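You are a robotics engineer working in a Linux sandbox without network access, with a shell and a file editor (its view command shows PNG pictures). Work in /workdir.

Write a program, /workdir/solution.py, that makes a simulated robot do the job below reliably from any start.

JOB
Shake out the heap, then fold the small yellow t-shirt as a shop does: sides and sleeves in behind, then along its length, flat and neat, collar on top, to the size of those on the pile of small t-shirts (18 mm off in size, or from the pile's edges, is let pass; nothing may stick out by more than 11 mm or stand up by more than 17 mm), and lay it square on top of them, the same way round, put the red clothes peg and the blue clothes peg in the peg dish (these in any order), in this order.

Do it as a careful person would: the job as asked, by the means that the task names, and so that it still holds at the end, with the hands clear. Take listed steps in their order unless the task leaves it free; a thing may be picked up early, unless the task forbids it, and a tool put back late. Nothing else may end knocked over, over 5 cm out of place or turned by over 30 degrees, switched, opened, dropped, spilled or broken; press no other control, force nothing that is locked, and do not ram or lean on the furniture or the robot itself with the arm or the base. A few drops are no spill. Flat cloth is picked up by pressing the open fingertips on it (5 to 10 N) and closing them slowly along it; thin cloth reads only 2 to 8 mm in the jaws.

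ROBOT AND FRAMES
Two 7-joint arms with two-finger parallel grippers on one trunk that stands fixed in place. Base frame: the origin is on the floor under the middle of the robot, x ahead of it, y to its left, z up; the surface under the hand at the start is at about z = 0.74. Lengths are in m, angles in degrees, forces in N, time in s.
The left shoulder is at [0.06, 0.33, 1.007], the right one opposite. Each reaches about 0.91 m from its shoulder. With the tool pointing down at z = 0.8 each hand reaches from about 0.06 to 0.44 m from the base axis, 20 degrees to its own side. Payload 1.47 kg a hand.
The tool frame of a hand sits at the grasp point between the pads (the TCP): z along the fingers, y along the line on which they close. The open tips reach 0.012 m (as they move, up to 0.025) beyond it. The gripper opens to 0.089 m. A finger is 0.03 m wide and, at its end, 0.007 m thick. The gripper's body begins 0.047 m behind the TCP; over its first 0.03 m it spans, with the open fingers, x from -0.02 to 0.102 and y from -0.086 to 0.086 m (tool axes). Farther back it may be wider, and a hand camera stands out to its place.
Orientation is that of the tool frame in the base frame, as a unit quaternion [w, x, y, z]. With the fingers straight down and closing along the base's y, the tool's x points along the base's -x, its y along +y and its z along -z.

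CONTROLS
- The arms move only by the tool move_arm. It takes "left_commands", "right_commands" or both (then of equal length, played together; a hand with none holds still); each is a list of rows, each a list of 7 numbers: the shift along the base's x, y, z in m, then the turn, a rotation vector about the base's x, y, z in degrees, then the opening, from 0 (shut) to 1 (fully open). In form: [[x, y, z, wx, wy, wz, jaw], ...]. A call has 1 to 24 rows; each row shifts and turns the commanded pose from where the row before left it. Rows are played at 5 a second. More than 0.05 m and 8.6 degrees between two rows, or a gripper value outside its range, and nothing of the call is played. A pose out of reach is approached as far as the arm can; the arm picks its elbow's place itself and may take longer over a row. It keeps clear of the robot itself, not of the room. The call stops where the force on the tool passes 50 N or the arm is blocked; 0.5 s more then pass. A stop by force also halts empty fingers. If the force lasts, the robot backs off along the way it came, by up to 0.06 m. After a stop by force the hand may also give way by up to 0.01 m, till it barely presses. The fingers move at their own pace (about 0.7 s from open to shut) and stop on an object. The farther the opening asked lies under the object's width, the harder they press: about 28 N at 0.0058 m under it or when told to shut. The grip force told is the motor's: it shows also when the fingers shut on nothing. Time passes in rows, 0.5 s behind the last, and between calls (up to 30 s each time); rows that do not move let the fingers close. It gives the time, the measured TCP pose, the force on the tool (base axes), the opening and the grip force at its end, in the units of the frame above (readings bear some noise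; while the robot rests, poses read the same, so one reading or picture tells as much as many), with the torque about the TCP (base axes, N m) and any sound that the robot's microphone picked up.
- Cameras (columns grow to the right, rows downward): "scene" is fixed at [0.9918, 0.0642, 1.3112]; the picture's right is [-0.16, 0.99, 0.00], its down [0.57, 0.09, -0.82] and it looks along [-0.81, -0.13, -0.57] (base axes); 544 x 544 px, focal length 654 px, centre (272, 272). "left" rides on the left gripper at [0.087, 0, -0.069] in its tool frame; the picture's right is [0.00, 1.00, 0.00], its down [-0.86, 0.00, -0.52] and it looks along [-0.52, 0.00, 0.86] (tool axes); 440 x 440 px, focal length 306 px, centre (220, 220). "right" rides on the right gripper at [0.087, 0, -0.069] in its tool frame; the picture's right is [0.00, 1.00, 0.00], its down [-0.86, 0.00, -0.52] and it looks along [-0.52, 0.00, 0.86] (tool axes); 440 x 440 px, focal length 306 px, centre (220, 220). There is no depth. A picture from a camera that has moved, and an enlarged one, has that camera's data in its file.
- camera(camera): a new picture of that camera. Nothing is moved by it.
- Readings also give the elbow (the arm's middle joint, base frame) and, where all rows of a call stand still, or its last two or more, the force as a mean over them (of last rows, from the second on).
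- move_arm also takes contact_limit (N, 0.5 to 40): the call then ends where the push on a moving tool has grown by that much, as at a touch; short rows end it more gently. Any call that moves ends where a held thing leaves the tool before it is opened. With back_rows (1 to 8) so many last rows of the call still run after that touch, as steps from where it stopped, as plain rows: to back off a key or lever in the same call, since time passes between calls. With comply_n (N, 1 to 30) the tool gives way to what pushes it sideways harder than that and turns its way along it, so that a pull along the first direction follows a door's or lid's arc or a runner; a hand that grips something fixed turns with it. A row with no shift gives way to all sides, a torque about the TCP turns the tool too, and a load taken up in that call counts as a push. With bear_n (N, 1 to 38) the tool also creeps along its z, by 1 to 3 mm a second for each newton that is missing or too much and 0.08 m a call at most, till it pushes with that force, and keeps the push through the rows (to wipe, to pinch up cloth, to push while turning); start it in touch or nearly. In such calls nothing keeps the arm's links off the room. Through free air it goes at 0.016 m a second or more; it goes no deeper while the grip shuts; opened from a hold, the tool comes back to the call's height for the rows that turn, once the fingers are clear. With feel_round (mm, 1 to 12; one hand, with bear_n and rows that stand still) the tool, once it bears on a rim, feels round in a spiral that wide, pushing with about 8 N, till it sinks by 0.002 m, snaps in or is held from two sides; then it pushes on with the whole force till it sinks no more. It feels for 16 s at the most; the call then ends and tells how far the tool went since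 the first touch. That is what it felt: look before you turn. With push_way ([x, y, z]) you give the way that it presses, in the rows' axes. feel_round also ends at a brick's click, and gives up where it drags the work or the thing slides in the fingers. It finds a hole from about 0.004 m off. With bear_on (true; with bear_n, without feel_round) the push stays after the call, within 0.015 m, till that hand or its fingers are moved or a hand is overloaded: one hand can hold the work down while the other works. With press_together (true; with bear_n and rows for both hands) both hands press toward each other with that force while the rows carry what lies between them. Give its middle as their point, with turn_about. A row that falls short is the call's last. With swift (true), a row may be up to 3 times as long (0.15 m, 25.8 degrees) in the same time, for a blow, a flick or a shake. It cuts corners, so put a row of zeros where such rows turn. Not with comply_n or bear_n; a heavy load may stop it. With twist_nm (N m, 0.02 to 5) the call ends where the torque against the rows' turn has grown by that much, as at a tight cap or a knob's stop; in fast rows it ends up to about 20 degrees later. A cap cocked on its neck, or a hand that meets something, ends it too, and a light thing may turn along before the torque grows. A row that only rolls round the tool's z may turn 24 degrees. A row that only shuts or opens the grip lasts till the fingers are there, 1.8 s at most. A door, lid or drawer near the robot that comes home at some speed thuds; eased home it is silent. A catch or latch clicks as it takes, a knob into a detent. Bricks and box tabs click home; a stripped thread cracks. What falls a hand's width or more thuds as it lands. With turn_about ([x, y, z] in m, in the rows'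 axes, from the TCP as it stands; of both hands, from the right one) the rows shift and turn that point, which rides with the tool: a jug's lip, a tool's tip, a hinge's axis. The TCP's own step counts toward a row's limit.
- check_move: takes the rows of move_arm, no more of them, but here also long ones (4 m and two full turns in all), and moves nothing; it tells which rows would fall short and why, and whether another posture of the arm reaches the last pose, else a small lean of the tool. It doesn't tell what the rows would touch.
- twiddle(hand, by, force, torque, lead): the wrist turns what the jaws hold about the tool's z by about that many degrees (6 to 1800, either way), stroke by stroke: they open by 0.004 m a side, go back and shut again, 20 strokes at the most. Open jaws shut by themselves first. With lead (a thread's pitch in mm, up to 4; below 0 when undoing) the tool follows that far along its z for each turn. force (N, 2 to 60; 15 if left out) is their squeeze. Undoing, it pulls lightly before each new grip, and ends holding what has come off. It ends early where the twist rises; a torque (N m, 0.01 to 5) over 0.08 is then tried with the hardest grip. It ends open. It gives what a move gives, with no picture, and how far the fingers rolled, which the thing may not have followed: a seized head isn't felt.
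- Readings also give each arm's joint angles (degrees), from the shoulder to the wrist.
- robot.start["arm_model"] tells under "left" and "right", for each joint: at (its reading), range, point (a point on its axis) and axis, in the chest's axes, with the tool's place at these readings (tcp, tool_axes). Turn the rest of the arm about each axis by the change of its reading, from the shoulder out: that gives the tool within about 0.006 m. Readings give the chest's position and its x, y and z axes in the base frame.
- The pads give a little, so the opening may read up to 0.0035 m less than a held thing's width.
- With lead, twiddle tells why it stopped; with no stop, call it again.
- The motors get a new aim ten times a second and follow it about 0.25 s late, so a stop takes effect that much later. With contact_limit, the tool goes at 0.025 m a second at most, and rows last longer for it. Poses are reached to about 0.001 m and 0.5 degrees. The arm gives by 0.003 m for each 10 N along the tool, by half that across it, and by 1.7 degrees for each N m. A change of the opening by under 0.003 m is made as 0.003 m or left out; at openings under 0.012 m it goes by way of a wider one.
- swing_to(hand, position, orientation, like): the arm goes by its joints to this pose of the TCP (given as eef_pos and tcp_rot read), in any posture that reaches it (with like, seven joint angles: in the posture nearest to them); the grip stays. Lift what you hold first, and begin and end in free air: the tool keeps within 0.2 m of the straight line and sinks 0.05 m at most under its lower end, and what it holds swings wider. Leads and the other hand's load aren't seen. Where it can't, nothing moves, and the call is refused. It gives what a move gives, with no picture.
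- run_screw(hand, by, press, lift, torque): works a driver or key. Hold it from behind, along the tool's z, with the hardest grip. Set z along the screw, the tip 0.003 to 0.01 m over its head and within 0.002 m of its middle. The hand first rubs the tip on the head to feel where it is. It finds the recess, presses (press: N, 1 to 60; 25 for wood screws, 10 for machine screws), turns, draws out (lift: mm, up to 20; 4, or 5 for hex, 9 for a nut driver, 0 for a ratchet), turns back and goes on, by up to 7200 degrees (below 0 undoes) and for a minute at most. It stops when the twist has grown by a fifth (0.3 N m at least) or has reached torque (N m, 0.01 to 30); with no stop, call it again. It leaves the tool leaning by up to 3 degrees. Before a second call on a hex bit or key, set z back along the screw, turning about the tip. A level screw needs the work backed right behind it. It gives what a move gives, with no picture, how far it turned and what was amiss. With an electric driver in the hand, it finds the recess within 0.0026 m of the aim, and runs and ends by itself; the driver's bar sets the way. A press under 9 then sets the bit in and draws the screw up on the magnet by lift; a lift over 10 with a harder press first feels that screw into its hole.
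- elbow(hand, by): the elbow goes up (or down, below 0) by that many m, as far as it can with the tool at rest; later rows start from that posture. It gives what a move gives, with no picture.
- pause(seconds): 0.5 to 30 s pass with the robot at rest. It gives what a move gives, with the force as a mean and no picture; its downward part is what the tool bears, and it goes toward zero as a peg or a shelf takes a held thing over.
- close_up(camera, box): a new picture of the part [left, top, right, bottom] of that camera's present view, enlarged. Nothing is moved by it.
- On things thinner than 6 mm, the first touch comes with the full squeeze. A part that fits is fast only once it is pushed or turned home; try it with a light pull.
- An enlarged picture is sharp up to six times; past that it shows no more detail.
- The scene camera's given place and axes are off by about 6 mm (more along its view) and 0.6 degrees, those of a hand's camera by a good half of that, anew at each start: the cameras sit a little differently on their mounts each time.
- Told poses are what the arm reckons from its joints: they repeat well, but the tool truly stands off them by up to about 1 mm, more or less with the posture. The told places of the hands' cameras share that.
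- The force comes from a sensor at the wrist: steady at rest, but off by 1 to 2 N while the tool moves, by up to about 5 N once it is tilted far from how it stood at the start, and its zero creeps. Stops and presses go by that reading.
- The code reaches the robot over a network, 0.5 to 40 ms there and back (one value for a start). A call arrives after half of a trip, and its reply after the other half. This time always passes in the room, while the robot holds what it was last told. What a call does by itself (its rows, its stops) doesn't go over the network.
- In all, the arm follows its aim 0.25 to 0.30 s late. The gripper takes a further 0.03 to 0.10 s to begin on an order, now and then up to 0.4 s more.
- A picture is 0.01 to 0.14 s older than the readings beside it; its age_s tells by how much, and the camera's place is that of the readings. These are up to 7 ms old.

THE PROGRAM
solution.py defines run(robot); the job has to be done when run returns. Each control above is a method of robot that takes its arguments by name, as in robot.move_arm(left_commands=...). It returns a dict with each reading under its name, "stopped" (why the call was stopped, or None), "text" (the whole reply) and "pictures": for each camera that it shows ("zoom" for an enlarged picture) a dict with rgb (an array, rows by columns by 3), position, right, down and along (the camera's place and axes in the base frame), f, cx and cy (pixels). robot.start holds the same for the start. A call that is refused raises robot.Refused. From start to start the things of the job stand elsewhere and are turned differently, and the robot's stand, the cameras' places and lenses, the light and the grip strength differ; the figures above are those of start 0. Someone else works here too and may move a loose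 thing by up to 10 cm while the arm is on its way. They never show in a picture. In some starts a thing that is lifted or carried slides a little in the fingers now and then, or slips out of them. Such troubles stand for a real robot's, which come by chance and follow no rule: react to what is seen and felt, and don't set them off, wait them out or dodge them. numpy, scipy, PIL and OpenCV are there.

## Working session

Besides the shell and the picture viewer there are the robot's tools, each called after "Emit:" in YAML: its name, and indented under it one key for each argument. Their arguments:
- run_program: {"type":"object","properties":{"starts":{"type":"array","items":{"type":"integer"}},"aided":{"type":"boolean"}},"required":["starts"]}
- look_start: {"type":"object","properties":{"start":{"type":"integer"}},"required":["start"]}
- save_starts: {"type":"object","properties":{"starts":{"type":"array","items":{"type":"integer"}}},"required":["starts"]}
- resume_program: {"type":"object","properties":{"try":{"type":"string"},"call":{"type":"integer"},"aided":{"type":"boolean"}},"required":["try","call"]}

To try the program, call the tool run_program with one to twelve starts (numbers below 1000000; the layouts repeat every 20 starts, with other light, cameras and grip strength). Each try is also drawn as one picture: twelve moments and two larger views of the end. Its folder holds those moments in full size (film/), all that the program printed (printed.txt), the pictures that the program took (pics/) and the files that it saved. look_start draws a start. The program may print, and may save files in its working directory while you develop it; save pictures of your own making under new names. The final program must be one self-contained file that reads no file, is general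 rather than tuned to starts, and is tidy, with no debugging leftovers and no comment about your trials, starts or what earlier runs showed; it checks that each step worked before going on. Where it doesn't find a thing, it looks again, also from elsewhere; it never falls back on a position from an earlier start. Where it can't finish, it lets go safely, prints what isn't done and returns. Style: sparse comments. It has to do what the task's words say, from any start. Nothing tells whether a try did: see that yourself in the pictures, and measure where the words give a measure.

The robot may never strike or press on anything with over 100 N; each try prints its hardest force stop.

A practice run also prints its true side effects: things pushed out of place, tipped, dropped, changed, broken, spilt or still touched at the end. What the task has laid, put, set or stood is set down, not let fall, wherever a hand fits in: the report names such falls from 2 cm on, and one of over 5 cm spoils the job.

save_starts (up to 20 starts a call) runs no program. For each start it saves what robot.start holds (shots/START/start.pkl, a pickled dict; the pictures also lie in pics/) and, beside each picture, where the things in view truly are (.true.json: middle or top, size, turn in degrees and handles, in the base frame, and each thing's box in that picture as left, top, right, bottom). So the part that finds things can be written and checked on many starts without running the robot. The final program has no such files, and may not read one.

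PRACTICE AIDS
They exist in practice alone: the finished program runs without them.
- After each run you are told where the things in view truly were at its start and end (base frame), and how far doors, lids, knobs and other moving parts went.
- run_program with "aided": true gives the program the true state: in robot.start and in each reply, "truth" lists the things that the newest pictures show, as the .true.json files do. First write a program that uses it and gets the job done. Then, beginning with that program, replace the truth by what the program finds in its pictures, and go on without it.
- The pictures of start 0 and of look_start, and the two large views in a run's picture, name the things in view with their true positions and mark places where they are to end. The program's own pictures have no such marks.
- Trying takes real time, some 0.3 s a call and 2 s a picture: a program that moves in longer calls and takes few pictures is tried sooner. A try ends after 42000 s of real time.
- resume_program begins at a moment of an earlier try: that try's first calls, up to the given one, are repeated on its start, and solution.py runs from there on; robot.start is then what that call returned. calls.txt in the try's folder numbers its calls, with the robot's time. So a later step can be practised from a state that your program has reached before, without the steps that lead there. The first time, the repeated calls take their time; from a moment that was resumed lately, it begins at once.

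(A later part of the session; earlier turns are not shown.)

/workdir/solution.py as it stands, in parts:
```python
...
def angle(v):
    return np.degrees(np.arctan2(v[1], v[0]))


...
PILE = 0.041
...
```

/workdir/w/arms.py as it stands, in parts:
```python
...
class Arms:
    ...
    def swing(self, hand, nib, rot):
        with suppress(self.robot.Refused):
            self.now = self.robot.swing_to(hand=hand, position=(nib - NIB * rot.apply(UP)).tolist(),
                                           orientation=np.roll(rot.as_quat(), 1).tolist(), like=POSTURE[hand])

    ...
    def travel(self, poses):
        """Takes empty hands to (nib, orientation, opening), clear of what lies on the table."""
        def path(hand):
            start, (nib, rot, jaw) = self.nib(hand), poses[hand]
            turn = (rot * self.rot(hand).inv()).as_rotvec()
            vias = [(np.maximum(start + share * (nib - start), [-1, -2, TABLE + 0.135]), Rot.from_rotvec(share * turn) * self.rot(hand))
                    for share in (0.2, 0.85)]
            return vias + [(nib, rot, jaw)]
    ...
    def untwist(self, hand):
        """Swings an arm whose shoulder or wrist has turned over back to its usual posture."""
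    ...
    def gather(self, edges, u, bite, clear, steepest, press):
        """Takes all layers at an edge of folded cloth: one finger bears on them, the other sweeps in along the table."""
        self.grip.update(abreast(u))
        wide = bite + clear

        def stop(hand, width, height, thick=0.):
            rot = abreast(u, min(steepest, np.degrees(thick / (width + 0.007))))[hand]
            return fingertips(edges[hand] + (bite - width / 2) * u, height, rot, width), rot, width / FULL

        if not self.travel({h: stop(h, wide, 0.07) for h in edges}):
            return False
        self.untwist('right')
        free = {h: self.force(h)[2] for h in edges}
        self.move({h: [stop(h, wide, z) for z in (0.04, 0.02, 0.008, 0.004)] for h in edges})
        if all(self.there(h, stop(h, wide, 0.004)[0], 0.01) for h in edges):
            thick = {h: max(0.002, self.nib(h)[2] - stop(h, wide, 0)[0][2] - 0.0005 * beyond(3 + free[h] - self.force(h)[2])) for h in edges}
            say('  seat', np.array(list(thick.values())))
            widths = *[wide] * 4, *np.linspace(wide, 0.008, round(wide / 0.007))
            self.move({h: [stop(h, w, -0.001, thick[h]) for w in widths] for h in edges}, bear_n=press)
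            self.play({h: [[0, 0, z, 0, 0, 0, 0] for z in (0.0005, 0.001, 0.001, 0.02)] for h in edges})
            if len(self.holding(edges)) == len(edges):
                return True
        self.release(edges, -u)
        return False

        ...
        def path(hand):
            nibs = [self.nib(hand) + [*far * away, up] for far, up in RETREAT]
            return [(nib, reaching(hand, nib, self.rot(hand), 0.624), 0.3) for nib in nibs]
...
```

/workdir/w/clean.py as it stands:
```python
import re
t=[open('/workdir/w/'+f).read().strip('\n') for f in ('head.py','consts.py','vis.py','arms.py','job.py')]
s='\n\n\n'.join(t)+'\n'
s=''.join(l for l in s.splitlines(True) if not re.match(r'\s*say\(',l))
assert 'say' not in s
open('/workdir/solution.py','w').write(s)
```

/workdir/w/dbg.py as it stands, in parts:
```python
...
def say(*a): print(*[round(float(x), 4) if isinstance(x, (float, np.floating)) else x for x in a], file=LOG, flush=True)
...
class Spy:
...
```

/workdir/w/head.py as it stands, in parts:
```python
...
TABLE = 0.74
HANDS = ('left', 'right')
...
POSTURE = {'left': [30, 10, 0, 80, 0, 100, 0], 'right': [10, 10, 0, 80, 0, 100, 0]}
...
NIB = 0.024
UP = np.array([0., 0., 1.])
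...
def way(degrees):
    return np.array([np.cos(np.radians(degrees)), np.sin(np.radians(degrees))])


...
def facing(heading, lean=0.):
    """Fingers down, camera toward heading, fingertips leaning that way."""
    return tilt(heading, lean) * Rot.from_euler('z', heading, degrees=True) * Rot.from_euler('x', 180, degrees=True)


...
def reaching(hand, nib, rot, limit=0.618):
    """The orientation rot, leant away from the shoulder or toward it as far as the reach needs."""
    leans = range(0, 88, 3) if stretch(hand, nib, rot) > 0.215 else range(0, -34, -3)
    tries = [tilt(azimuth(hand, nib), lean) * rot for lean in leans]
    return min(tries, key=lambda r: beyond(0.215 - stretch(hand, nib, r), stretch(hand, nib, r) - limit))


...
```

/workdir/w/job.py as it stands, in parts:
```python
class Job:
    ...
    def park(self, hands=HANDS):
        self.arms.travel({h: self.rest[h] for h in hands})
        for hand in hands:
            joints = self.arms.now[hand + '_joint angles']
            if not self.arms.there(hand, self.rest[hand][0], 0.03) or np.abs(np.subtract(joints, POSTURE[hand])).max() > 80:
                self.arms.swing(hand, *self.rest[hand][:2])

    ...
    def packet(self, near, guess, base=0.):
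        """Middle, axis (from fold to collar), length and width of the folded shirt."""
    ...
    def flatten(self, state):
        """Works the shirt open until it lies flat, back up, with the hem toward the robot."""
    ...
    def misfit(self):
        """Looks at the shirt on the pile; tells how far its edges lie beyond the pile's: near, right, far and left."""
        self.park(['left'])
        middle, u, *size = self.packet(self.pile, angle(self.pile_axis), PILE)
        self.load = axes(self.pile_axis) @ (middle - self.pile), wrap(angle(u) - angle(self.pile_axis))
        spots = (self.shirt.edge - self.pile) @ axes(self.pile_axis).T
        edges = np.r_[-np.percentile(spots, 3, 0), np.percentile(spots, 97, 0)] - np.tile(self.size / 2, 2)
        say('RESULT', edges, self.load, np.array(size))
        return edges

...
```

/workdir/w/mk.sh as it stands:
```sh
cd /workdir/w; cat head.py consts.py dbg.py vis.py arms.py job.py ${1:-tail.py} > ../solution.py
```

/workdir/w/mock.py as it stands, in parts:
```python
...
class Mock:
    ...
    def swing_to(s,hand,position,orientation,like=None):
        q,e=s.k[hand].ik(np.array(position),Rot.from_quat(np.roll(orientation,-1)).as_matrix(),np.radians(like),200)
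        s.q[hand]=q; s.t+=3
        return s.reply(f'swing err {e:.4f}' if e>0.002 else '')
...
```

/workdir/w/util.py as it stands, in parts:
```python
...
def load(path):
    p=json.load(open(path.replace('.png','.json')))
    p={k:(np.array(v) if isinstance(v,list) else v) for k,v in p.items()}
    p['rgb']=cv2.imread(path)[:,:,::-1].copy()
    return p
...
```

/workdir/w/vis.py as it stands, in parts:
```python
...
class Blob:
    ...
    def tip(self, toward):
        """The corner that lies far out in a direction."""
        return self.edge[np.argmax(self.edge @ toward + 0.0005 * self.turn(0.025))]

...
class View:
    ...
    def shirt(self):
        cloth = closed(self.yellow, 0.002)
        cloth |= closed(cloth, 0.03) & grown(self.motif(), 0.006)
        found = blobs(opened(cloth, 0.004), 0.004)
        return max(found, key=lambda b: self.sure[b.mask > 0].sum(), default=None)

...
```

```bash
cd /workdir; sed -n 108,116p runs/031_start900/log.txt | cut -c1-250; cat w/tail.py; cat > w/sw.py <<'E'

def run(robot):
    spy = Spy(robot); job = Job(spy); arms = job.arms
    for h in HANDS: arms.swing(h, *job.rest[h][:2])
    rest = np.array([0.56, 0.2, 1.02]); R = facing(0)
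    def flip():
        for z in (0.2, 0.26):
            p = np.array([0.382, -0.2, TABLE + z])
            for hd in (-46, -60, -30):
                rot = facing(hd, 44)
                try:
                    arms.now = spy.swing_to(hand='left', position=(p - NIB * rot.apply(UP)).tolist(), orientation=np.roll(rot.as_quat(), 1).tolist(), like=[93, 42, -46, 99, -107, -15, 135])
                    arms.travel({'left': (rest, R, 1.)})
                    if arms.now['left_joint angles'][4] < -100: return True
                except robot.Refused: pass
        return False
    arms.travel({'right': (np.array([0.35, -0.5, 1.2]), facing(-40, 20), 1.)})
    for first, shift in (((0,0,0),(0,0,0)), ((0,0,0),(0.1,0,0.12)), ((0,0,0),(0,0,0.12)), ((0,0,0),(-0.12,0,0.05)), ((0,0,0),(0.12,0,0)), ((0,0,0),(0,0,-0.1)), ((0,0,0.1),(0,0,-0.08)), ((0,0,0),(0,-0.15,0)), ((-0.1,0,0),(0.1,0,0)), ((0.1,0,0),(-0.1,0,0))):
        if arms.now['left_joint angles'][4] > -100 and not flip():
            say('NOFLIP'); break
        arms.travel({'left': (rest + first, R, 1.)})
        t = rest + shift
        arms.swing('left', t, reaching('left', t, R))
        say('TRY', first, shift, np.round(arms.now['left_joint angles']))
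    raise RuntimeError('experiment only')
E
sh w/mk.sh sw.py
```

```text
side -1 [ 0.364 -0.222] 4.7704 excess 0.0724 0.1063
  stand left [ 0.406 -0.382] 0.0 0 0
  stand right [ 0.779 -0.387] 0.0 0 0
#81 [142.0s/3591] do_shirt.fold_side.pinch.travel l:[ 0.395 -0.37   0.838] F[0.8 0.2 0.1] w0.04 J[ 64  50  -1  79 -57  15  70] r:[ 0.778 -0.386  0.839] F[-0.3  0.3 -0.2] w0.04 J[-8 56  6 56 -4 63 -8]
#82 [143.3s/3612] do_shirt.fold_side.pinch l:[ 0.395 -0.37   0.769] F[1.1 0.3 2.4] w0.04 J[ 68  59  -7  75 -60  10  78] r:[ 0.777 -0.388  0.769] F[0.4 0.2 4.3] w0.04 J[-8 61  6 58 -5 56 -8]
#83 [145.9s/3720] do_shirt.fold_side.pinch l:[ 0.394 -0.369  0.781] F[ 1.5  0.5 -0.1] w0.0044 J[ 67  57  -6  76 -60  11  77] r:[ 0.775 -0.387  0.78 ] F[-0.4  0.5 -0.7] w0.004 J[-8 59  6 59 -5 56 -8]
  fold left 0.0289 0.163 0.0 0.061
  fold right 0.4 0.1989 0.0 0.0592
#84 [148.8s/3841] do_shirt.fold_side.lay_over.carry l:[ 0.386 -0.269  0.774] F[ 1.6 -0.8  4.2] w0.0044 J[  80   48  -28   91 -110   -5  135] r:[ 0.765 -0.249  0.78 ] F[-0.1  0.3  0.3] w0.004 J[ 3 57  5 64 -6 54  5]
_run = run
def run(robot):
    if 'variant' in globals(): variant(robot)
    spy = Spy(robot); jobs = []; init = Job.__init__
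    Job.__init__ = lambda s, r: (init(s, r), jobs.append(s))[0]
    try: _run(spy)
    except Exception: say(traceback.format_exc())
    try:
        j = jobs[0]; spy.late = 1
        if j.load:
            for dy in (-0.06, 0.06): j.peek(j.pile + [-0.02, dy], 0.04, 0.36)
    except Exception: say(traceback.format_exc())
```

Emit:
run_program:
  starts: [900]
  aided: true

```text
start 900: the program crashed; ended at 136 s after 62 calls; force stops 0; side effects: none; picture: runs/032_start900/film.png
truly, at the start (base frame, m): small yellow t-shirt middle [0.487, -0.196, 0.776], its own corners (two of the hem, then the upper outer ends) [[0.404, -0.187, 0.742], [0.495, -0.17, 0.742], [0.505, -0.298, 0.741], [0.43, -0.123, 0.741]], the middle of its top edge [0.583, -0.26, 0.742], 17% lying open; red clothes peg middle [0.326, 0.133, 0.745], turned -81.0 degrees; peg dish top [0.506, 0.143, 0.744], turned -83.0 degrees; blue clothes peg middle [0.399, 0.149, 0.745], turned -88.0 degrees; peg dish middle [0.506, 0.143, 0.754], turned -83.0 degrees; small linen hamper middle [0.757, 0.176, 0.785], turned -62.0 degrees
truly, at the end (base frame, m): small yellow t-shirt middle [0.487, -0.196, 0.776], its own corners (two of the hem, then the upper outer ends) [[0.404, -0.187, 0.742], [0.495, -0.17, 0.742], [0.505, -0.298, 0.741], [0.43, -0.123, 0.741]], the middle of its top edge [0.583, -0.26, 0.742], 17% lying open; red clothes peg middle [0.326, 0.133, 0.745], turned -81.0 degrees; peg dish top [0.506, 0.143, 0.744], turned -83.0 degrees; blue clothes peg middle [0.399, 0.149, 0.745], turned -88.0 degrees; peg dish middle [0.506, 0.143, 0.754], turned -83.0 degrees; small linen hamper middle [0.757, 0.176, 0.785], turned -62.0 degrees
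Traceback (most recent call last):
  File "solution.py", line 1400, in run
    raise RuntimeError('experiment only')
RuntimeError: experiment only
```

```bash
cd /workdir; d=$(ls -d runs/*_start900 | tail -1); echo $d; cut -c1-170 $d/log.txt | grep -v thing | head -90
```

```text
runs/032_start900
#1 [3.9s/9] swing l:[0.6   0.27  1.084] F[-0.3  0.1 -0.8] w0.0888 J[ 17  14 -13  81   3  86   4]
#2 [7.5s/22] swing r:[ 0.437 -0.28   1.26 ] F[-0.3  0.3  0.2] w0.0888 J[ 12 -37  -1 113  -7  71  12]
#3 [9.6s/27] travel r:[ 0.345 -0.494  1.222] F[-0.1  0.4 -0.1] w0.0888 J[ -6 -39 -11 114 -15  86  23]
#4 [13.4s/36] flip l:[ 0.37  -0.188  0.957] F[ 0.7 -0.2  0.4] w0.0888 J[ 114   38  -75  103 -116  -31  144]
#5 [15.1s/42] flip.travel l:[0.545 0.171 1.037] F[ 0.  -0.4 -0.2] w0.0888 J[  38   48  -57   48 -139  -95  175]
     > left hand out of reach, approached as far as the arm can: row 5 (row 5: joint 6, 7 at its end (1 is at the shoulder); short by 0.034 m and 5.0 degrees)
#6 [15.9s/45] flip.travel l:[0.545 0.174 1.038] F[-0.2  0.2  0. ] w0.0888 J[  38   48  -57   49 -139  -95  175]
     > left hand out of reach, approached as far as the arm can: row 1 (row 1: joint 6, 7 at its end (1 is at the shoulder); short by 0.004 m and 1.0 degrees)
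#7 [16.6s/47] travel l:[0.546 0.177 1.037] F[-0.1 -0.1  0.3] w0.0888 J[  38   48  -58   49 -139  -94  175]
     > left hand out of reach, approached as far as the arm can: row 1 (row 1: joint 6, 7 at its end (1 is at the shoulder); short by 0.003 m and 1.0 degrees)
#8 [17.3s/50] travel l:[0.546 0.18  1.037] F[-0.1  0.1 -0.1] w0.0888 J[  37   48  -58   48 -139  -95  175]
     > left hand out of reach, approached as far as the arm can: row 1 (row 1: joint 6, 7 at its end (1 is at the shoulder); short by 0.003 m and 1.0 degrees)
#9 [22.4s/65] swing l:[0.56  0.2   1.045] F[-0.2 -0.1 -0.4] w0.0888 J[13  7  2 96  0 77 15]
TRY (0, 0, 0) (0, 0, 0) [13.  7.  2. 96. -0. 77. 15.]
#10 [25.9s/76] flip l:[ 0.37  -0.188  0.957] F[ 0.4 -0.1  0. ] w0.0888 J[ 113   37  -74  102 -117  -30  145]
#11 [27.8s/81] flip.travel l:[0.545 0.171 1.038] F[-0.2  0.1  0.1] w0.0888 J[  38   48  -57   49 -139  -95  175]
     > left hand out of reach, approached as far as the arm can: row 5 (row 5: joint 6, 7 at its end (1 is at the shoulder); short by 0.034 m and 5.0 degrees)
#12 [28.5s/83] flip.travel l:[0.545 0.175 1.038] F[0.  0.6 0.1] w0.0888 J[  38   48  -57   49 -139  -95  175]
     > left hand out of reach, approached as far as the arm can: row 1 (row 1: joint 6, 7 at its end (1 is at the shoulder); short by 0.004 m and 1.0 degrees)
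#13 [29.2s/85] travel l:[0.545 0.177 1.037] F[-0.3  0.  -0.2] w0.0888 J[  38   48  -58   49 -139  -94  175]
     > left hand out of reach, approached as far as the arm can: row 1 (row 1: joint 6, 7 at its end (1 is at the shoulder); short by 0.003 m and 1.0 degrees)
#14 [29.9s/87] travel l:[0.546 0.181 1.038] F[-0.2 -0.3 -0.3] w0.0888 J[  37   48  -58   48 -139  -95  175]
     > left hand out of reach, approached as far as the arm can: row 1 (row 1: joint 6, 7 at its end (1 is at the shoulder); short by 0.003 m and 1.0 degrees)
#15 [35.3s/98] swing l:[0.655 0.201 1.163] F[ 0.1 -0.2  0.2] w0.0888 J[ 9 22  4 59 -2 87 13]
TRY (0, 0, 0) (0.1, 0, 0.12) [ 9. 22.  4. 59. -2. 87. 13.]
#16 [39.1s/106] flip l:[ 0.37  -0.188  0.957] F[0.7 0.  0.5] w0.0888 J[ 114   37  -75  103 -116  -31  144]
#17 [40.9s/110] flip.travel l:[0.544 0.171 1.038] F[0.4 0.1 0. ] w0.0888 J[  38   48  -57   49 -139  -95  175]
     > left hand out of reach, approached as far as the arm can: row 5 (row 5: joint 6, 7 at its end (1 is at the shoulder); short by 0.034 m and 5.0 degrees)
#18 [41.6s/113] flip.travel l:[0.545 0.174 1.038] F[ 0.1  0.1 -0.3] w0.0888 J[  38   48  -57   49 -139  -95  175]
     > left hand out of reach, approached as far as the arm can: row 1 (row 1: joint 6, 7 at its end (1 is at the shoulder); short by 0.004 m and 1.0 degrees)
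#19 [42.3s/114] travel l:[0.545 0.177 1.037] F[ 0.1  0.  -0.3] w0.0888 J[  37   49  -58   48 -139  -96  175]
     > left hand out of reach, approached as far as the arm can: row 1 (row 1: joint 6, 7 at its end (1 is at the shoulder); short by 0.004 m and 1.0 degrees)
#20 [43.0s/116] travel l:[0.546 0.18  1.037] F[ 0.3  0.  -0.3] w0.0888 J[  36   49  -58   48 -139  -96  175]
     > left hand out of reach, approached as far as the arm can: row 1 (row 1: joint 6, 7 at its end (1 is at the shoulder); short by 0.003 m and 1.0 degrees)
#21 [48.1s/126] swing l:[0.56  0.2   1.164] F[ 0.2 -0.3 -0.3] w0.0888 J[ 22  13 -10  69   2  99  13]
TRY (0, 0, 0) (0, 0, 0.12) [ 22.  13. -10.  69.   2.  99.  13.]
#22 [51.6s/134] flip l:[ 0.369 -0.188  0.957] F[-0.1  0.4  0.2] w0.0888 J[ 113   38  -75  102 -117  -31  145]
#23 [53.3s/138] flip.travel l:[0.545 0.171 1.038] F[ 0.4  0.1 -0.1] w0.0888 J[  38   48  -57   49 -139  -95  175]
     > left hand out of reach, approached as far as the arm can: row 5 (row 5: joint 6, 7 at its end (1 is at the shoulder); short by 0.034 m and 5.0 degrees)
#24 [54.1s/140] flip.travel l:[0.545 0.174 1.038] F[ 0.2 -0.1  0.3] w0.0888 J[  38   48  -58   49 -139  -94  175]
     > left hand out of reach, approached as far as the arm can: row 1 (row 1: joint 6, 7 at its end (1 is at the shoulder); short by 0.004 m and 1.0 degrees)
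#25 [54.8s/142] travel l:[0.546 0.178 1.037] F[0.3 0.1 0. ] w0.0888 J[  38   48  -58   50 -139  -94  174]
     > left hand out of reach, approached as far as the arm can: row 1 (row 1: joint 6, 7 at its end (1 is at the shoulder); short by 0.004 m and 1.0 degrees)
#26 [55.5s/144] travel l:[0.546 0.18  1.037] F[0.2 0.3 0.2] w0.0888 J[  38   48  -58   50 -139  -94  175]
     > left hand out of reach, approached as far as the arm can: row 1 (row 1: joint 6, 7 at its end (1 is at the shoulder); short by 0.003 m and 1.0 degrees)
#27 [59.9s/153] swing l:[0.44  0.2   1.094] F[ 0.3  0.2 -0.3] w0.0888 J[ 22 -15  -3 112  -1  83  20]
TRY (0, 0, 0) (-0.12, 0, 0.05) [ 22. -15.  -3. 112.  -1.  83.  20.]
#28 [64.1s/163] flip l:[ 0.371 -0.187  0.957] F[0.9 0.6 0.5] w0.0888 J[ 113   37  -75  102 -117  -31  145]
#29 [65.9s/167] flip.travel l:[0.544 0.172 1.038] F[ 0.1 -0.2  0.3] w0.0888 J[  38   48  -58   49 -139  -95  175]
     > left hand out of reach, approached as far as the arm can: row 5 (row 5: joint 6, 7 at its end (1 is at the shoulder); short by 0.032 m and 5.0 degrees)
#30 [66.6s/169] flip.travel l:[0.545 0.175 1.037] F[ 0.2 -0.2  0.1] w0.0888 J[  38   48  -58   50 -139  -94  175]
     > left hand out of reach, approached as far as the arm can: row 1 (row 1: joint 6, 7 at its end (1 is at the shoulder); short by 0.004 m and 1.0 degrees)
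#31 [67.5s/171] travel l:[0.546 0.177 1.036] F[ 0.   0.2 -0.5] w0.0888 J[  37   49  -58   48 -139  -95  175]
     > left hand out of reach, approached as far as the arm can: row 1 (row 1: joint 6, 7 at its end (1 is at the shoulder); short by 0.004 m and 1.0 degrees)
#32 [68.3s/173] travel l:[0.546 0.18  1.037] F[0.3 0.2 0.1] w0.0888 J[  37   49  -58   49 -139  -95  175]
     > left hand out of reach, approached as far as the arm can: row 1 (row 1: joint 6, 7 at its end (1 is at the shoulder); short by 0.003 m and 1.0 degrees)
#33 [74.6s/189] swing l:[0.679 0.2   1.044] F[0.5 0.1 0. ] w0.0888 J[ 9 31  4 62 -2 83 13]
TRY (0, 0, 0) (0.12, 0, 0) [ 9. 31.  4. 62. -2. 83. 13.]
#34 [77.9s/197] flip l:[ 0.369 -0.188  0.957] F[ 0.2 -0.1  0.5] w0.0888 J[ 113   37  -75  102 -117  -31  145]
#35 [79.6s/202] flip.travel l:[0.545 0.171 1.038] F[-0.1  0.1  0.4] w0.0888 J[  38   48  -57   48 -139  -95  175]
     > left hand out of reach, approached as far as the arm can: row 5 (row 5: joint 6, 7 at its end (1 is at the shoulder); short by 0.034 m and 5.0 degrees)
#36 [80.3s/205] flip.travel l:[0.546 0.175 1.037] F[ 0.  -0.1  0.3] w0.0888 J[  38   48  -58   49 -139  -95  175]
     > left hand out of reach, approached as far as the arm can: row 1 (row 1: joint 6, 7 at its end (1 is at the shoulder); short by 0.004 m and 1.0 degrees)
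#37 [81.1s/208] travel l:[0.546 0.177 1.037] F[ 0.2 -0.4  0.1] w0.0888 J[  38   48  -58   49 -139  -94  174]
     > left hand out of reach, approached as far as the arm can: row 1 (row 1: joint 6, 7 at its end (1 is at the shoulder); short by 0.003 m and 1.0 degrees)
#38 [81.8s/211] travel l:[0.546 0.18  1.037] F[ 0.2 -0.3 -0.2] w0.0888 J[  37   48  -58   48 -139  -95  175]
     > left hand out of reach, approached as far as the arm can: row 1 (row 1: joint 6, 7 at its end (1 is at the shoulder); short by 0.003 m and 1.0 degrees)
#39 [86.3s/223] swing l:[0.56  0.2   0.944] F[ 0.   0.2 -0.3] w0.0888 J[ 15  10  -1 108   0  62  14]
TRY (0, 0, 0) (0, 0, -0.1) [ 15.  10.  -1. 108.   0.  62.  14.]
#40 [89.6s/231] flip l:[ 0.37  -0.188  0.957] F[0.4 0.  0.4] w0.0888 J[ 114   37  -75  103 -117  -31  145]
#41 [91.5s/235] flip.travel l:[0.545 0.172 1.037] F[ 0.2  0.  -0.1] w0.0888 J[  37   48  -56   48 -139  -95  176]
     > left hand out of reach, approached as far as the arm can: row 5 (row 5: joint 6, 7 at its end (1 is at the shoulder); short by 0.034 m and 5.0 degrees)
#42 [92.2s/237] flip.travel l:[0.545 0.174 1.037] F[ 0.2 -0.3  0.5] w0.0888 J[  37   48  -56   49 -140  -94  175]
     > left hand out of reach, approached as far as the arm can: row 1 (row 1: joint 6, 7 at its end (1 is at the shoulder); short by 0.004 m and 1.0 degrees)
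#43 [92.9s/239] travel l:[0.545 0.175 1.039] F[0.  0.  0.4] w0.0888 J[  37   48  -56   48 -139  -95  175]
     > left hand out of reach, approached as far as the arm can: row 1 (row 1: joint 6, 7 at its end (1 is at the shoulder); short by 0.02 m and 1.0 degrees)
#44 [93.6s/240] travel l:[0.545 0.176 1.041] F[0.4 0.4 0.1] w0.0888 J[  37   48  -56   48 -139  -95  175]
     > left hand out of reach, approached as far as the arm can: row 1 (row 1: joint 6, 7 at its end (1 is at the shoulder); short by 0.02 m and 1.0 degrees)
#45 [98.2s/250] swing l:[0.56  0.2   0.964] F[0.6 0.  0.2] w0.0888 J[ 11   9   3 107  -1  64  15]
TRY (0, 0, 0.1) (0, 0, -0.08) [ 11.   9.   3. 107.  -1.  64.  15.]
#46 [101.4s/258] flip l:[ 0.37  -0.188  0.957] F[0.7 0.2 0.6] w0.0888 J[ 113   37  -74  102 -117  -30  145]
#47 [103.1s/261] flip.travel l:[0.544 0.172 1.037] F[0.4 0.1 0. ] w0.0888 J[  38   48  -57   49 -140  -95  175]
     > left hand out of reach, approached as far as the arm can: row 5 (row 5: joint 6, 7 at its end (1 is at the shoulder); short by 0.034 m and 5.0 degrees)
#48 [103.8s/262] flip.travel l:[0.545 0.175 1.037] F[0. 0. 0.] w0.0888 J[  38   48  -57   49 -140  -94  175]
     > left hand out of reach, approached as far as the arm can: row 1 (row 1: joint 6, 7 at its end (1 is at the shoulder); short by 0.004 m and 1.0 degrees)
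#49 [104.6s/265] travel l:[0.545 0.177 1.037] F[ 0.  -0.4  0.3] w0.0888 J[  38   48  -57   50 -140  -94  174]
     > left hand out of reach, approached as far as the arm can: row 1 (row 1: joint 6, 7 at its end (1 is at the shoulder); short by 0.004 m and 1.0 degrees)
#50 [105.3s/266] travel l:[0.546 0.181 1.036] F[0.1 0.3 0.2] w0.0888 J[  37   48  -57   49 -139  -95  175]
     > left hand out of reach, approached as far as the arm can: row 1 (row 1: joint 6, 7 at its end (1 is at the shoulder); short by 0.003 m and 1.0 degrees)
#51 [111.0s/277] swing l:[0.56  0.05  1.044] F[ 0.3  0.  -0.3] w0.0888 J[ 44  20 -20  79   7  82  25]
```

```bash
cd /workdir; grep "TRY\|REFUSED\|NOFLIP" runs/032_start900/log.txt; grep -n "def swing" -A5 w/arms.py; grep -n "def park" -A8 w/job.py; grep -n "PATIENCE\|STEPS\|self.steps" w/*.py | grep -v "_v[0-9]\|_old"; grep -c "park.swing" runs/031_start9*/log.txt
```

```text
TRY (0, 0, 0) (0, 0, 0) [13.  7.  2. 96. -0. 77. 15.]
TRY (0, 0, 0) (0.1, 0, 0.12) [ 9. 22.  4. 59. -2. 87. 13.]
TRY (0, 0, 0) (0, 0, 0.12) [ 22.  13. -10.  69.   2.  99.  13.]
TRY (0, 0, 0) (-0.12, 0, 0.05) [ 22. -15.  -3. 112.  -1.  83.  20.]
TRY (0, 0, 0) (0.12, 0, 0) [ 9. 31.  4. 62. -2. 83. 13.]
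TRY (0, 0, 0) (0, 0, -0.1) [ 15.  10.  -1. 108.   0.  62.  14.]
TRY (0, 0, 0.1) (0, 0, -0.08) [ 11.   9.   3. 107.  -1.  64.  15.]
TRY (0, 0, 0) (0, -0.15, 0) [ 44.  20. -20.  79.   7.  82.  25.]
TRY (-0.1, 0, 0) (0.1, 0, 0) [13. 30. -1. 63.  0. 87. 12.]
TRY (0.1, 0, 0) (-0.1, 0, 0) [ 21. -12.  -3. 116.  -1.  75.  19.]
60:    def swing(self, hand, nib, rot):
61-        with suppress(self.robot.Refused):
62-            self.now = self.robot.swing_to(hand=hand, position=(nib - NIB * rot.apply(UP)).tolist(),
63-                                           orientation=np.roll(rot.as_quat(), 1).tolist(), like=POSTURE[hand])
64-
65-    def askew(self, hand):
42:    def park(self, hands=HANDS):
43-        self.arms.travel({h: self.rest[h] for h in hands})
44-        for hand in hands:
45-            joints = self.arms.now[hand + '_joint angles']
46-            if not self.arms.there(hand, self.rest[hand][0], 0.03) or np.abs(np.subtract(joints, POSTURE[hand])).max() > 80:
47-                self.arms.swing(hand, *self.rest[hand][:2])
48-
49-    def let_go(self):
50-        """Sets down what the hands hold and draws them back."""
w/consts.py:6:PATIENCE = 480
w/job.py:311:            if self.arms.now['time_s'] > PATIENCE:
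w/job.py:630:        return self.arms.now['time_s'] > PATIENCE - 130
runs/031_start900/log.txt:5
runs/031_start901/log.txt:1
runs/031_start902/log.txt:0
runs/031_start904/log.txt:0
runs/031_start905/log.txt:4
runs/031_start909/log.txt:1
runs/031_start911/log.txt:3
runs/031_start912/log.txt:0
runs/031_start914/log.txt:1
runs/031_start916/log.txt:0
runs/031_start917/log.txt:0
runs/031_start918/log.txt:1
```

```bash
cd /workdir/w; grep -h "gather.travel l:" ../runs/031_start9*/log.txt | sed 's/.*l:\[[^J]*J\(\[[^]]*\]\).*/\1/' | awk '{gsub(/[\[\]]/,""); if ($3>85||$3<-85||$5>120||$5<-120) print "FLIP",$0; else n++} END{print n}'; python3 - <<'E'
def rep(f,a,b):
    s=open(f).read(); assert s.count(a)==1,(f,a,s.count(a)); open(f,'w').write(s.replace(a,b))
rep('arms.py','''        with suppress(self.robot.Refused):
            self.now = self.robot.swing_to(hand=hand, position=(nib - NIB * rot.apply(UP)).tolist(),
                                           orientation=np.roll(rot.as_quat(), 1).tolist(), like=POSTURE[hand])
''','''        """Brings an arm into its usual posture at a pose or, where that is refused, near it."""
        for shift in ((0, 0, 0), (0, 0, 0.12), (-0.12, 0, 0.05), (0.1, 0, 0.1)):
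            with suppress(self.robot.Refused):
                self.now = self.robot.swing_to(hand=hand, position=(nib + shift - NIB * rot.apply(UP)).tolist(),
                                               orientation=np.roll(rot.as_quat(), 1).tolist(), like=POSTURE[hand])
                return
''')
rep('arms.py',"        self.untwist('right')\n        free","        for hand in edges:\n            self.untwist(hand)\n        free")
rep('job.py','''> 80:
                self.arms.swing(hand, *self.rest[hand][:2])
''','''> 80:
                self.arms.swing(hand, *self.rest[hand][:2])
                self.arms.travel({hand: self.rest[hand]})
''')
rep('consts.py','PATIENCE = 480','PATIENCE = 420')
E
cd /workdir; cat w/mall.sh; sh w/mk.sh "fake.py tail.py"; timeout 150 sh w/mall.sh 0 2 5 14 2>&1 | cut -c1-200 | tail -30; for i in 0 2 5 14; do grep -c STATE /tmp/m$i/log.txt; grep -A12 Traceback /tmp/m$i/log.txt | head -20; done
```

```text
FLIP   69   60  -33   52 -147  -71  135
25
cd /workdir; for i in "$@"; do echo $i; done | xargs -P 2 -I{} sh -c 'python3 w/mock3.py {} > /tmp/o{}.txt 2>&1'
for i in "$@"; do echo $i $(cat /tmp/o$i.txt | tail -1) $(grep -h 'berth\|Trace\|Error' /tmp/m$i/log.txt | cut -c1-70) pushes $(grep -c '^push' /tmp/m$i/log.txt); done
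0 Done. berth [ 0.465 -0.46 ] 20 [ 0.655 -0.12 ] 20 0.0026 berth [ 0.465 -0.46 ] 20 [ 0.655 -0.12 ] 20 0.0026 pushes 6
2 Done. berth [ 0.413 -0.48 ] 15 [ 0.61 -0.18] 10 0.0045 berth [ 0.413 -0.48 ] 15 [ 0.61 -0.18] 10 0.0045 pushes 6
5 Done. berth [ 0.519 -0.45 ] 30 [ 0.564 -0.15 ] 30 0.0196 berth [ 0.519 -0.45 ] 30 [ 0.564 -0.15 ] 30 0.0196 pushes 6
14 Done. berth [ 0.412 -0.46 ] 5 [ 0.655 -0.12 ] 0 0.0041 berth [ 0.412 -0.46 ] 5 [ 0.655 -0.12 ] 0 0.0041 pushes 6
7
7
7
7
```

```bash
cd /workdir; cat > w/pol.py <<'E'
import sys; sys.path.insert(0,'/workdir/w')
from rv import *
import pickle
from collections import Counter
def say(*a): pass
exec(''.join(open('/workdir/w/'+f).read() for f in ('head.py','consts.py','vis.py','arms.py','job.py')))
S=pickle.load(open('/tmp/states.pkl','rb'))
class Stop(Exception): pass
class R: start={'time_s':0}; Refused=Stop
class V:
    def printed(s,*a): return False
out=[]
for s in S:
    for state in (s['state'],'heap','laid'):
        j=Job(R()); j.shirt=Blob(s['contour']); j.view=V(); j.base=np.array(s['base']); j.bearing=way(0); j.edge=0.3; j.pile=np.array([0.5,-0.65])
        def sp(tips,bite,outcome,*a):
            old=[j.shirt.tip(-way(-84)),j.shirt.tip(way(-133))]
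            raise Stop(outcome+(' same' if max(norm(p-q) for p,q in zip(tips,old))<0.02 else ' new'))
        def so(c,b): raise Stop('shake')
        j.spread=sp; j.shake_out=so
        try: j.flatten(state); r='flat'
        except Stop as e: r=str(e)
        out.append((state if state==s['state'] else '*'+state,s['hem'],r,s['name']))
for k,n in sorted(Counter(o[:3] for o in out).items()): print(k,n,[o[3] for o in out if o[:3]==k] if k[0][0]!='*' and not k[1] and 'same' not in k[2] else '')
E
timeout 200 python3 w/pol.py; python3 w/clean.py; python3 -m pyflakes solution.py 2>&1 | head; wc -l solution.py
```

```text
('*heap', False, 'shake') 109 
('*heap', True, 'shake') 71 
('*laid', False, 'again new') 96 
('*laid', False, 'again same') 13 
('*laid', True, 'again new') 71 
('again', False, 'laid new') 2 ['912.20', '918.12']
('again', False, 'shake') 27 ['611.9', '613.3', '718.3', '801.3', '814.4', '816.3', '816.6', '817.7', '900.7', '900.10', '900.13', '900.16', '900.19', '905.8', '905.11', '905.14', '911.15', '911.16', '912.17', '914.9', '914.20', '918.3', '918.6', '918.9', '918.15', '918.18', '918.24']
('again', True, 'laid new') 48 
('again', True, 'laid same') 4 
('spread', False, 'again new') 9 ['611.8', '900.12', '905.7', '905.10', '911.18', '912.19', '914.4', '918.11', '918.14']
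('spread', False, 'again same') 54 
('spread', False, 'laid new') 2 ['900.18', '918.17']
('spread', False, 'shake') 15 ['603.2', '605.9', '606.3', '811.2', '816.5', '900.6', '900.9', '905.13', '912.8', '912.11', '912.14', '914.2', '914.8', '918.2', '918.5']
('spread', True, 'laid new') 19 
python3.13: No module named pyflakes
1324 solution.py
```

```bash
cd /workdir; python3 - <<'E'
import ast,re,builtins,symtable
s=open('solution.py').read(); t=ast.parse(s)
for f in ast.walk(t):
    if isinstance(f,ast.FunctionDef):
        st={n.id for n in ast.walk(f) if isinstance(n,ast.Name) and isinstance(n.ctx,ast.Store)}|{a.arg for a in f.args.args}
        ld={n.id for n in ast.walk(f) if isinstance(n,ast.Name) and isinstance(n.ctx,ast.Load)}
        u=st-ld-{'_','self'}
        if u: print('unused',f.name,u)
        if len(re.findall(r'\b'+f.name+r'\b',s))<2: print('never called',f.name)
g={}; exec(compile(s,'s','exec'),g)
def walk(tb):
    for y in tb.get_symbols():
        if y.is_global() and y.is_referenced() and y.get_name() not in g and not hasattr(builtins,y.get_name()): print('undefined',y.get_name())
    for c in tb.get_children(): walk(c)
walk(symtable.symtable(s,'s','exec'))
for k in g:
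    if k.isupper() and len(re.findall(r'\b'+k+r'\b',s))<2: print('const unused',k)
print(max(map(len,s.split('\n'))), re.findall(r'\n{4,}',s).__len__(), [l.strip() for l in s.split('\n') if '#' in l], 'open(' in s)
E
python3 - <<'E'
import re
p='/workdir/w/clean.py'; s=open(p).read()
s=s.replace("t=[open","t=[open").replace("assert 'say' not in s","s=re.sub(r'\\n{4,}','\\n\\n\\n',s)\nassert 'say' not in s"); open(p,'w').write(s)
E
python3 w/clean.py; cp solution.py w/final_033.py; tail -14 solution.py
```

```text
unused misfit {'size'}
undefined side
undefined along
undefined out
undefined p
undefined q
undefined x
undefined y
undefined z
148 0 ['# Overexposed wood looks yellowish, so there the cloth has to outdo the wood around it.', '# Looking', '# Choosing places', '# Shaking out', '# Where the arms are too short, the shirt is swung forward and set down at the end of its swing.', '# Folding', '# The first fold also draws the shirt over, so that the left hand gets to its other side.', '# Stacking', '# Pegs'] False


def run(robot):
    job = Job(robot)
    undone = []
    for step in (job.survey, job.do_shirt, job.restore_pile, job.do_pegs, job.park):
        try:
            step()
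        except (Unfinished, robot.Refused) as trouble:
            undone.append(str(trouble))
            job.let_go()
            if step == job.survey:
                break
    print('Not done: ' + '; '.join(undone) if undone else 'Done.')
```

```bash
cd /workdir; python3 - <<'E'
p='w/job.py'; s=open(p).read()
s=s.replace("middle, u, *size = self.packet(self.pile, angle(self.pile_axis), PILE)","middle, u, *_ = self.packet(self.pile, angle(self.pile_axis), PILE)").replace("say('RESULT', edges, self.load, np.array(size))","say('RESULT', edges, self.load)")
open(p,'w').write(s)
E
python3 w/clean.py; python3 -c "import runpy; g=runpy.run_path('solution.py'); print(g['PATIENCE'], g['PATTERN'].shape, g['SEAM'].shape)"; cp solution.py w/final_033.py
```

```text
420 (12, 2) (94, 2)
```

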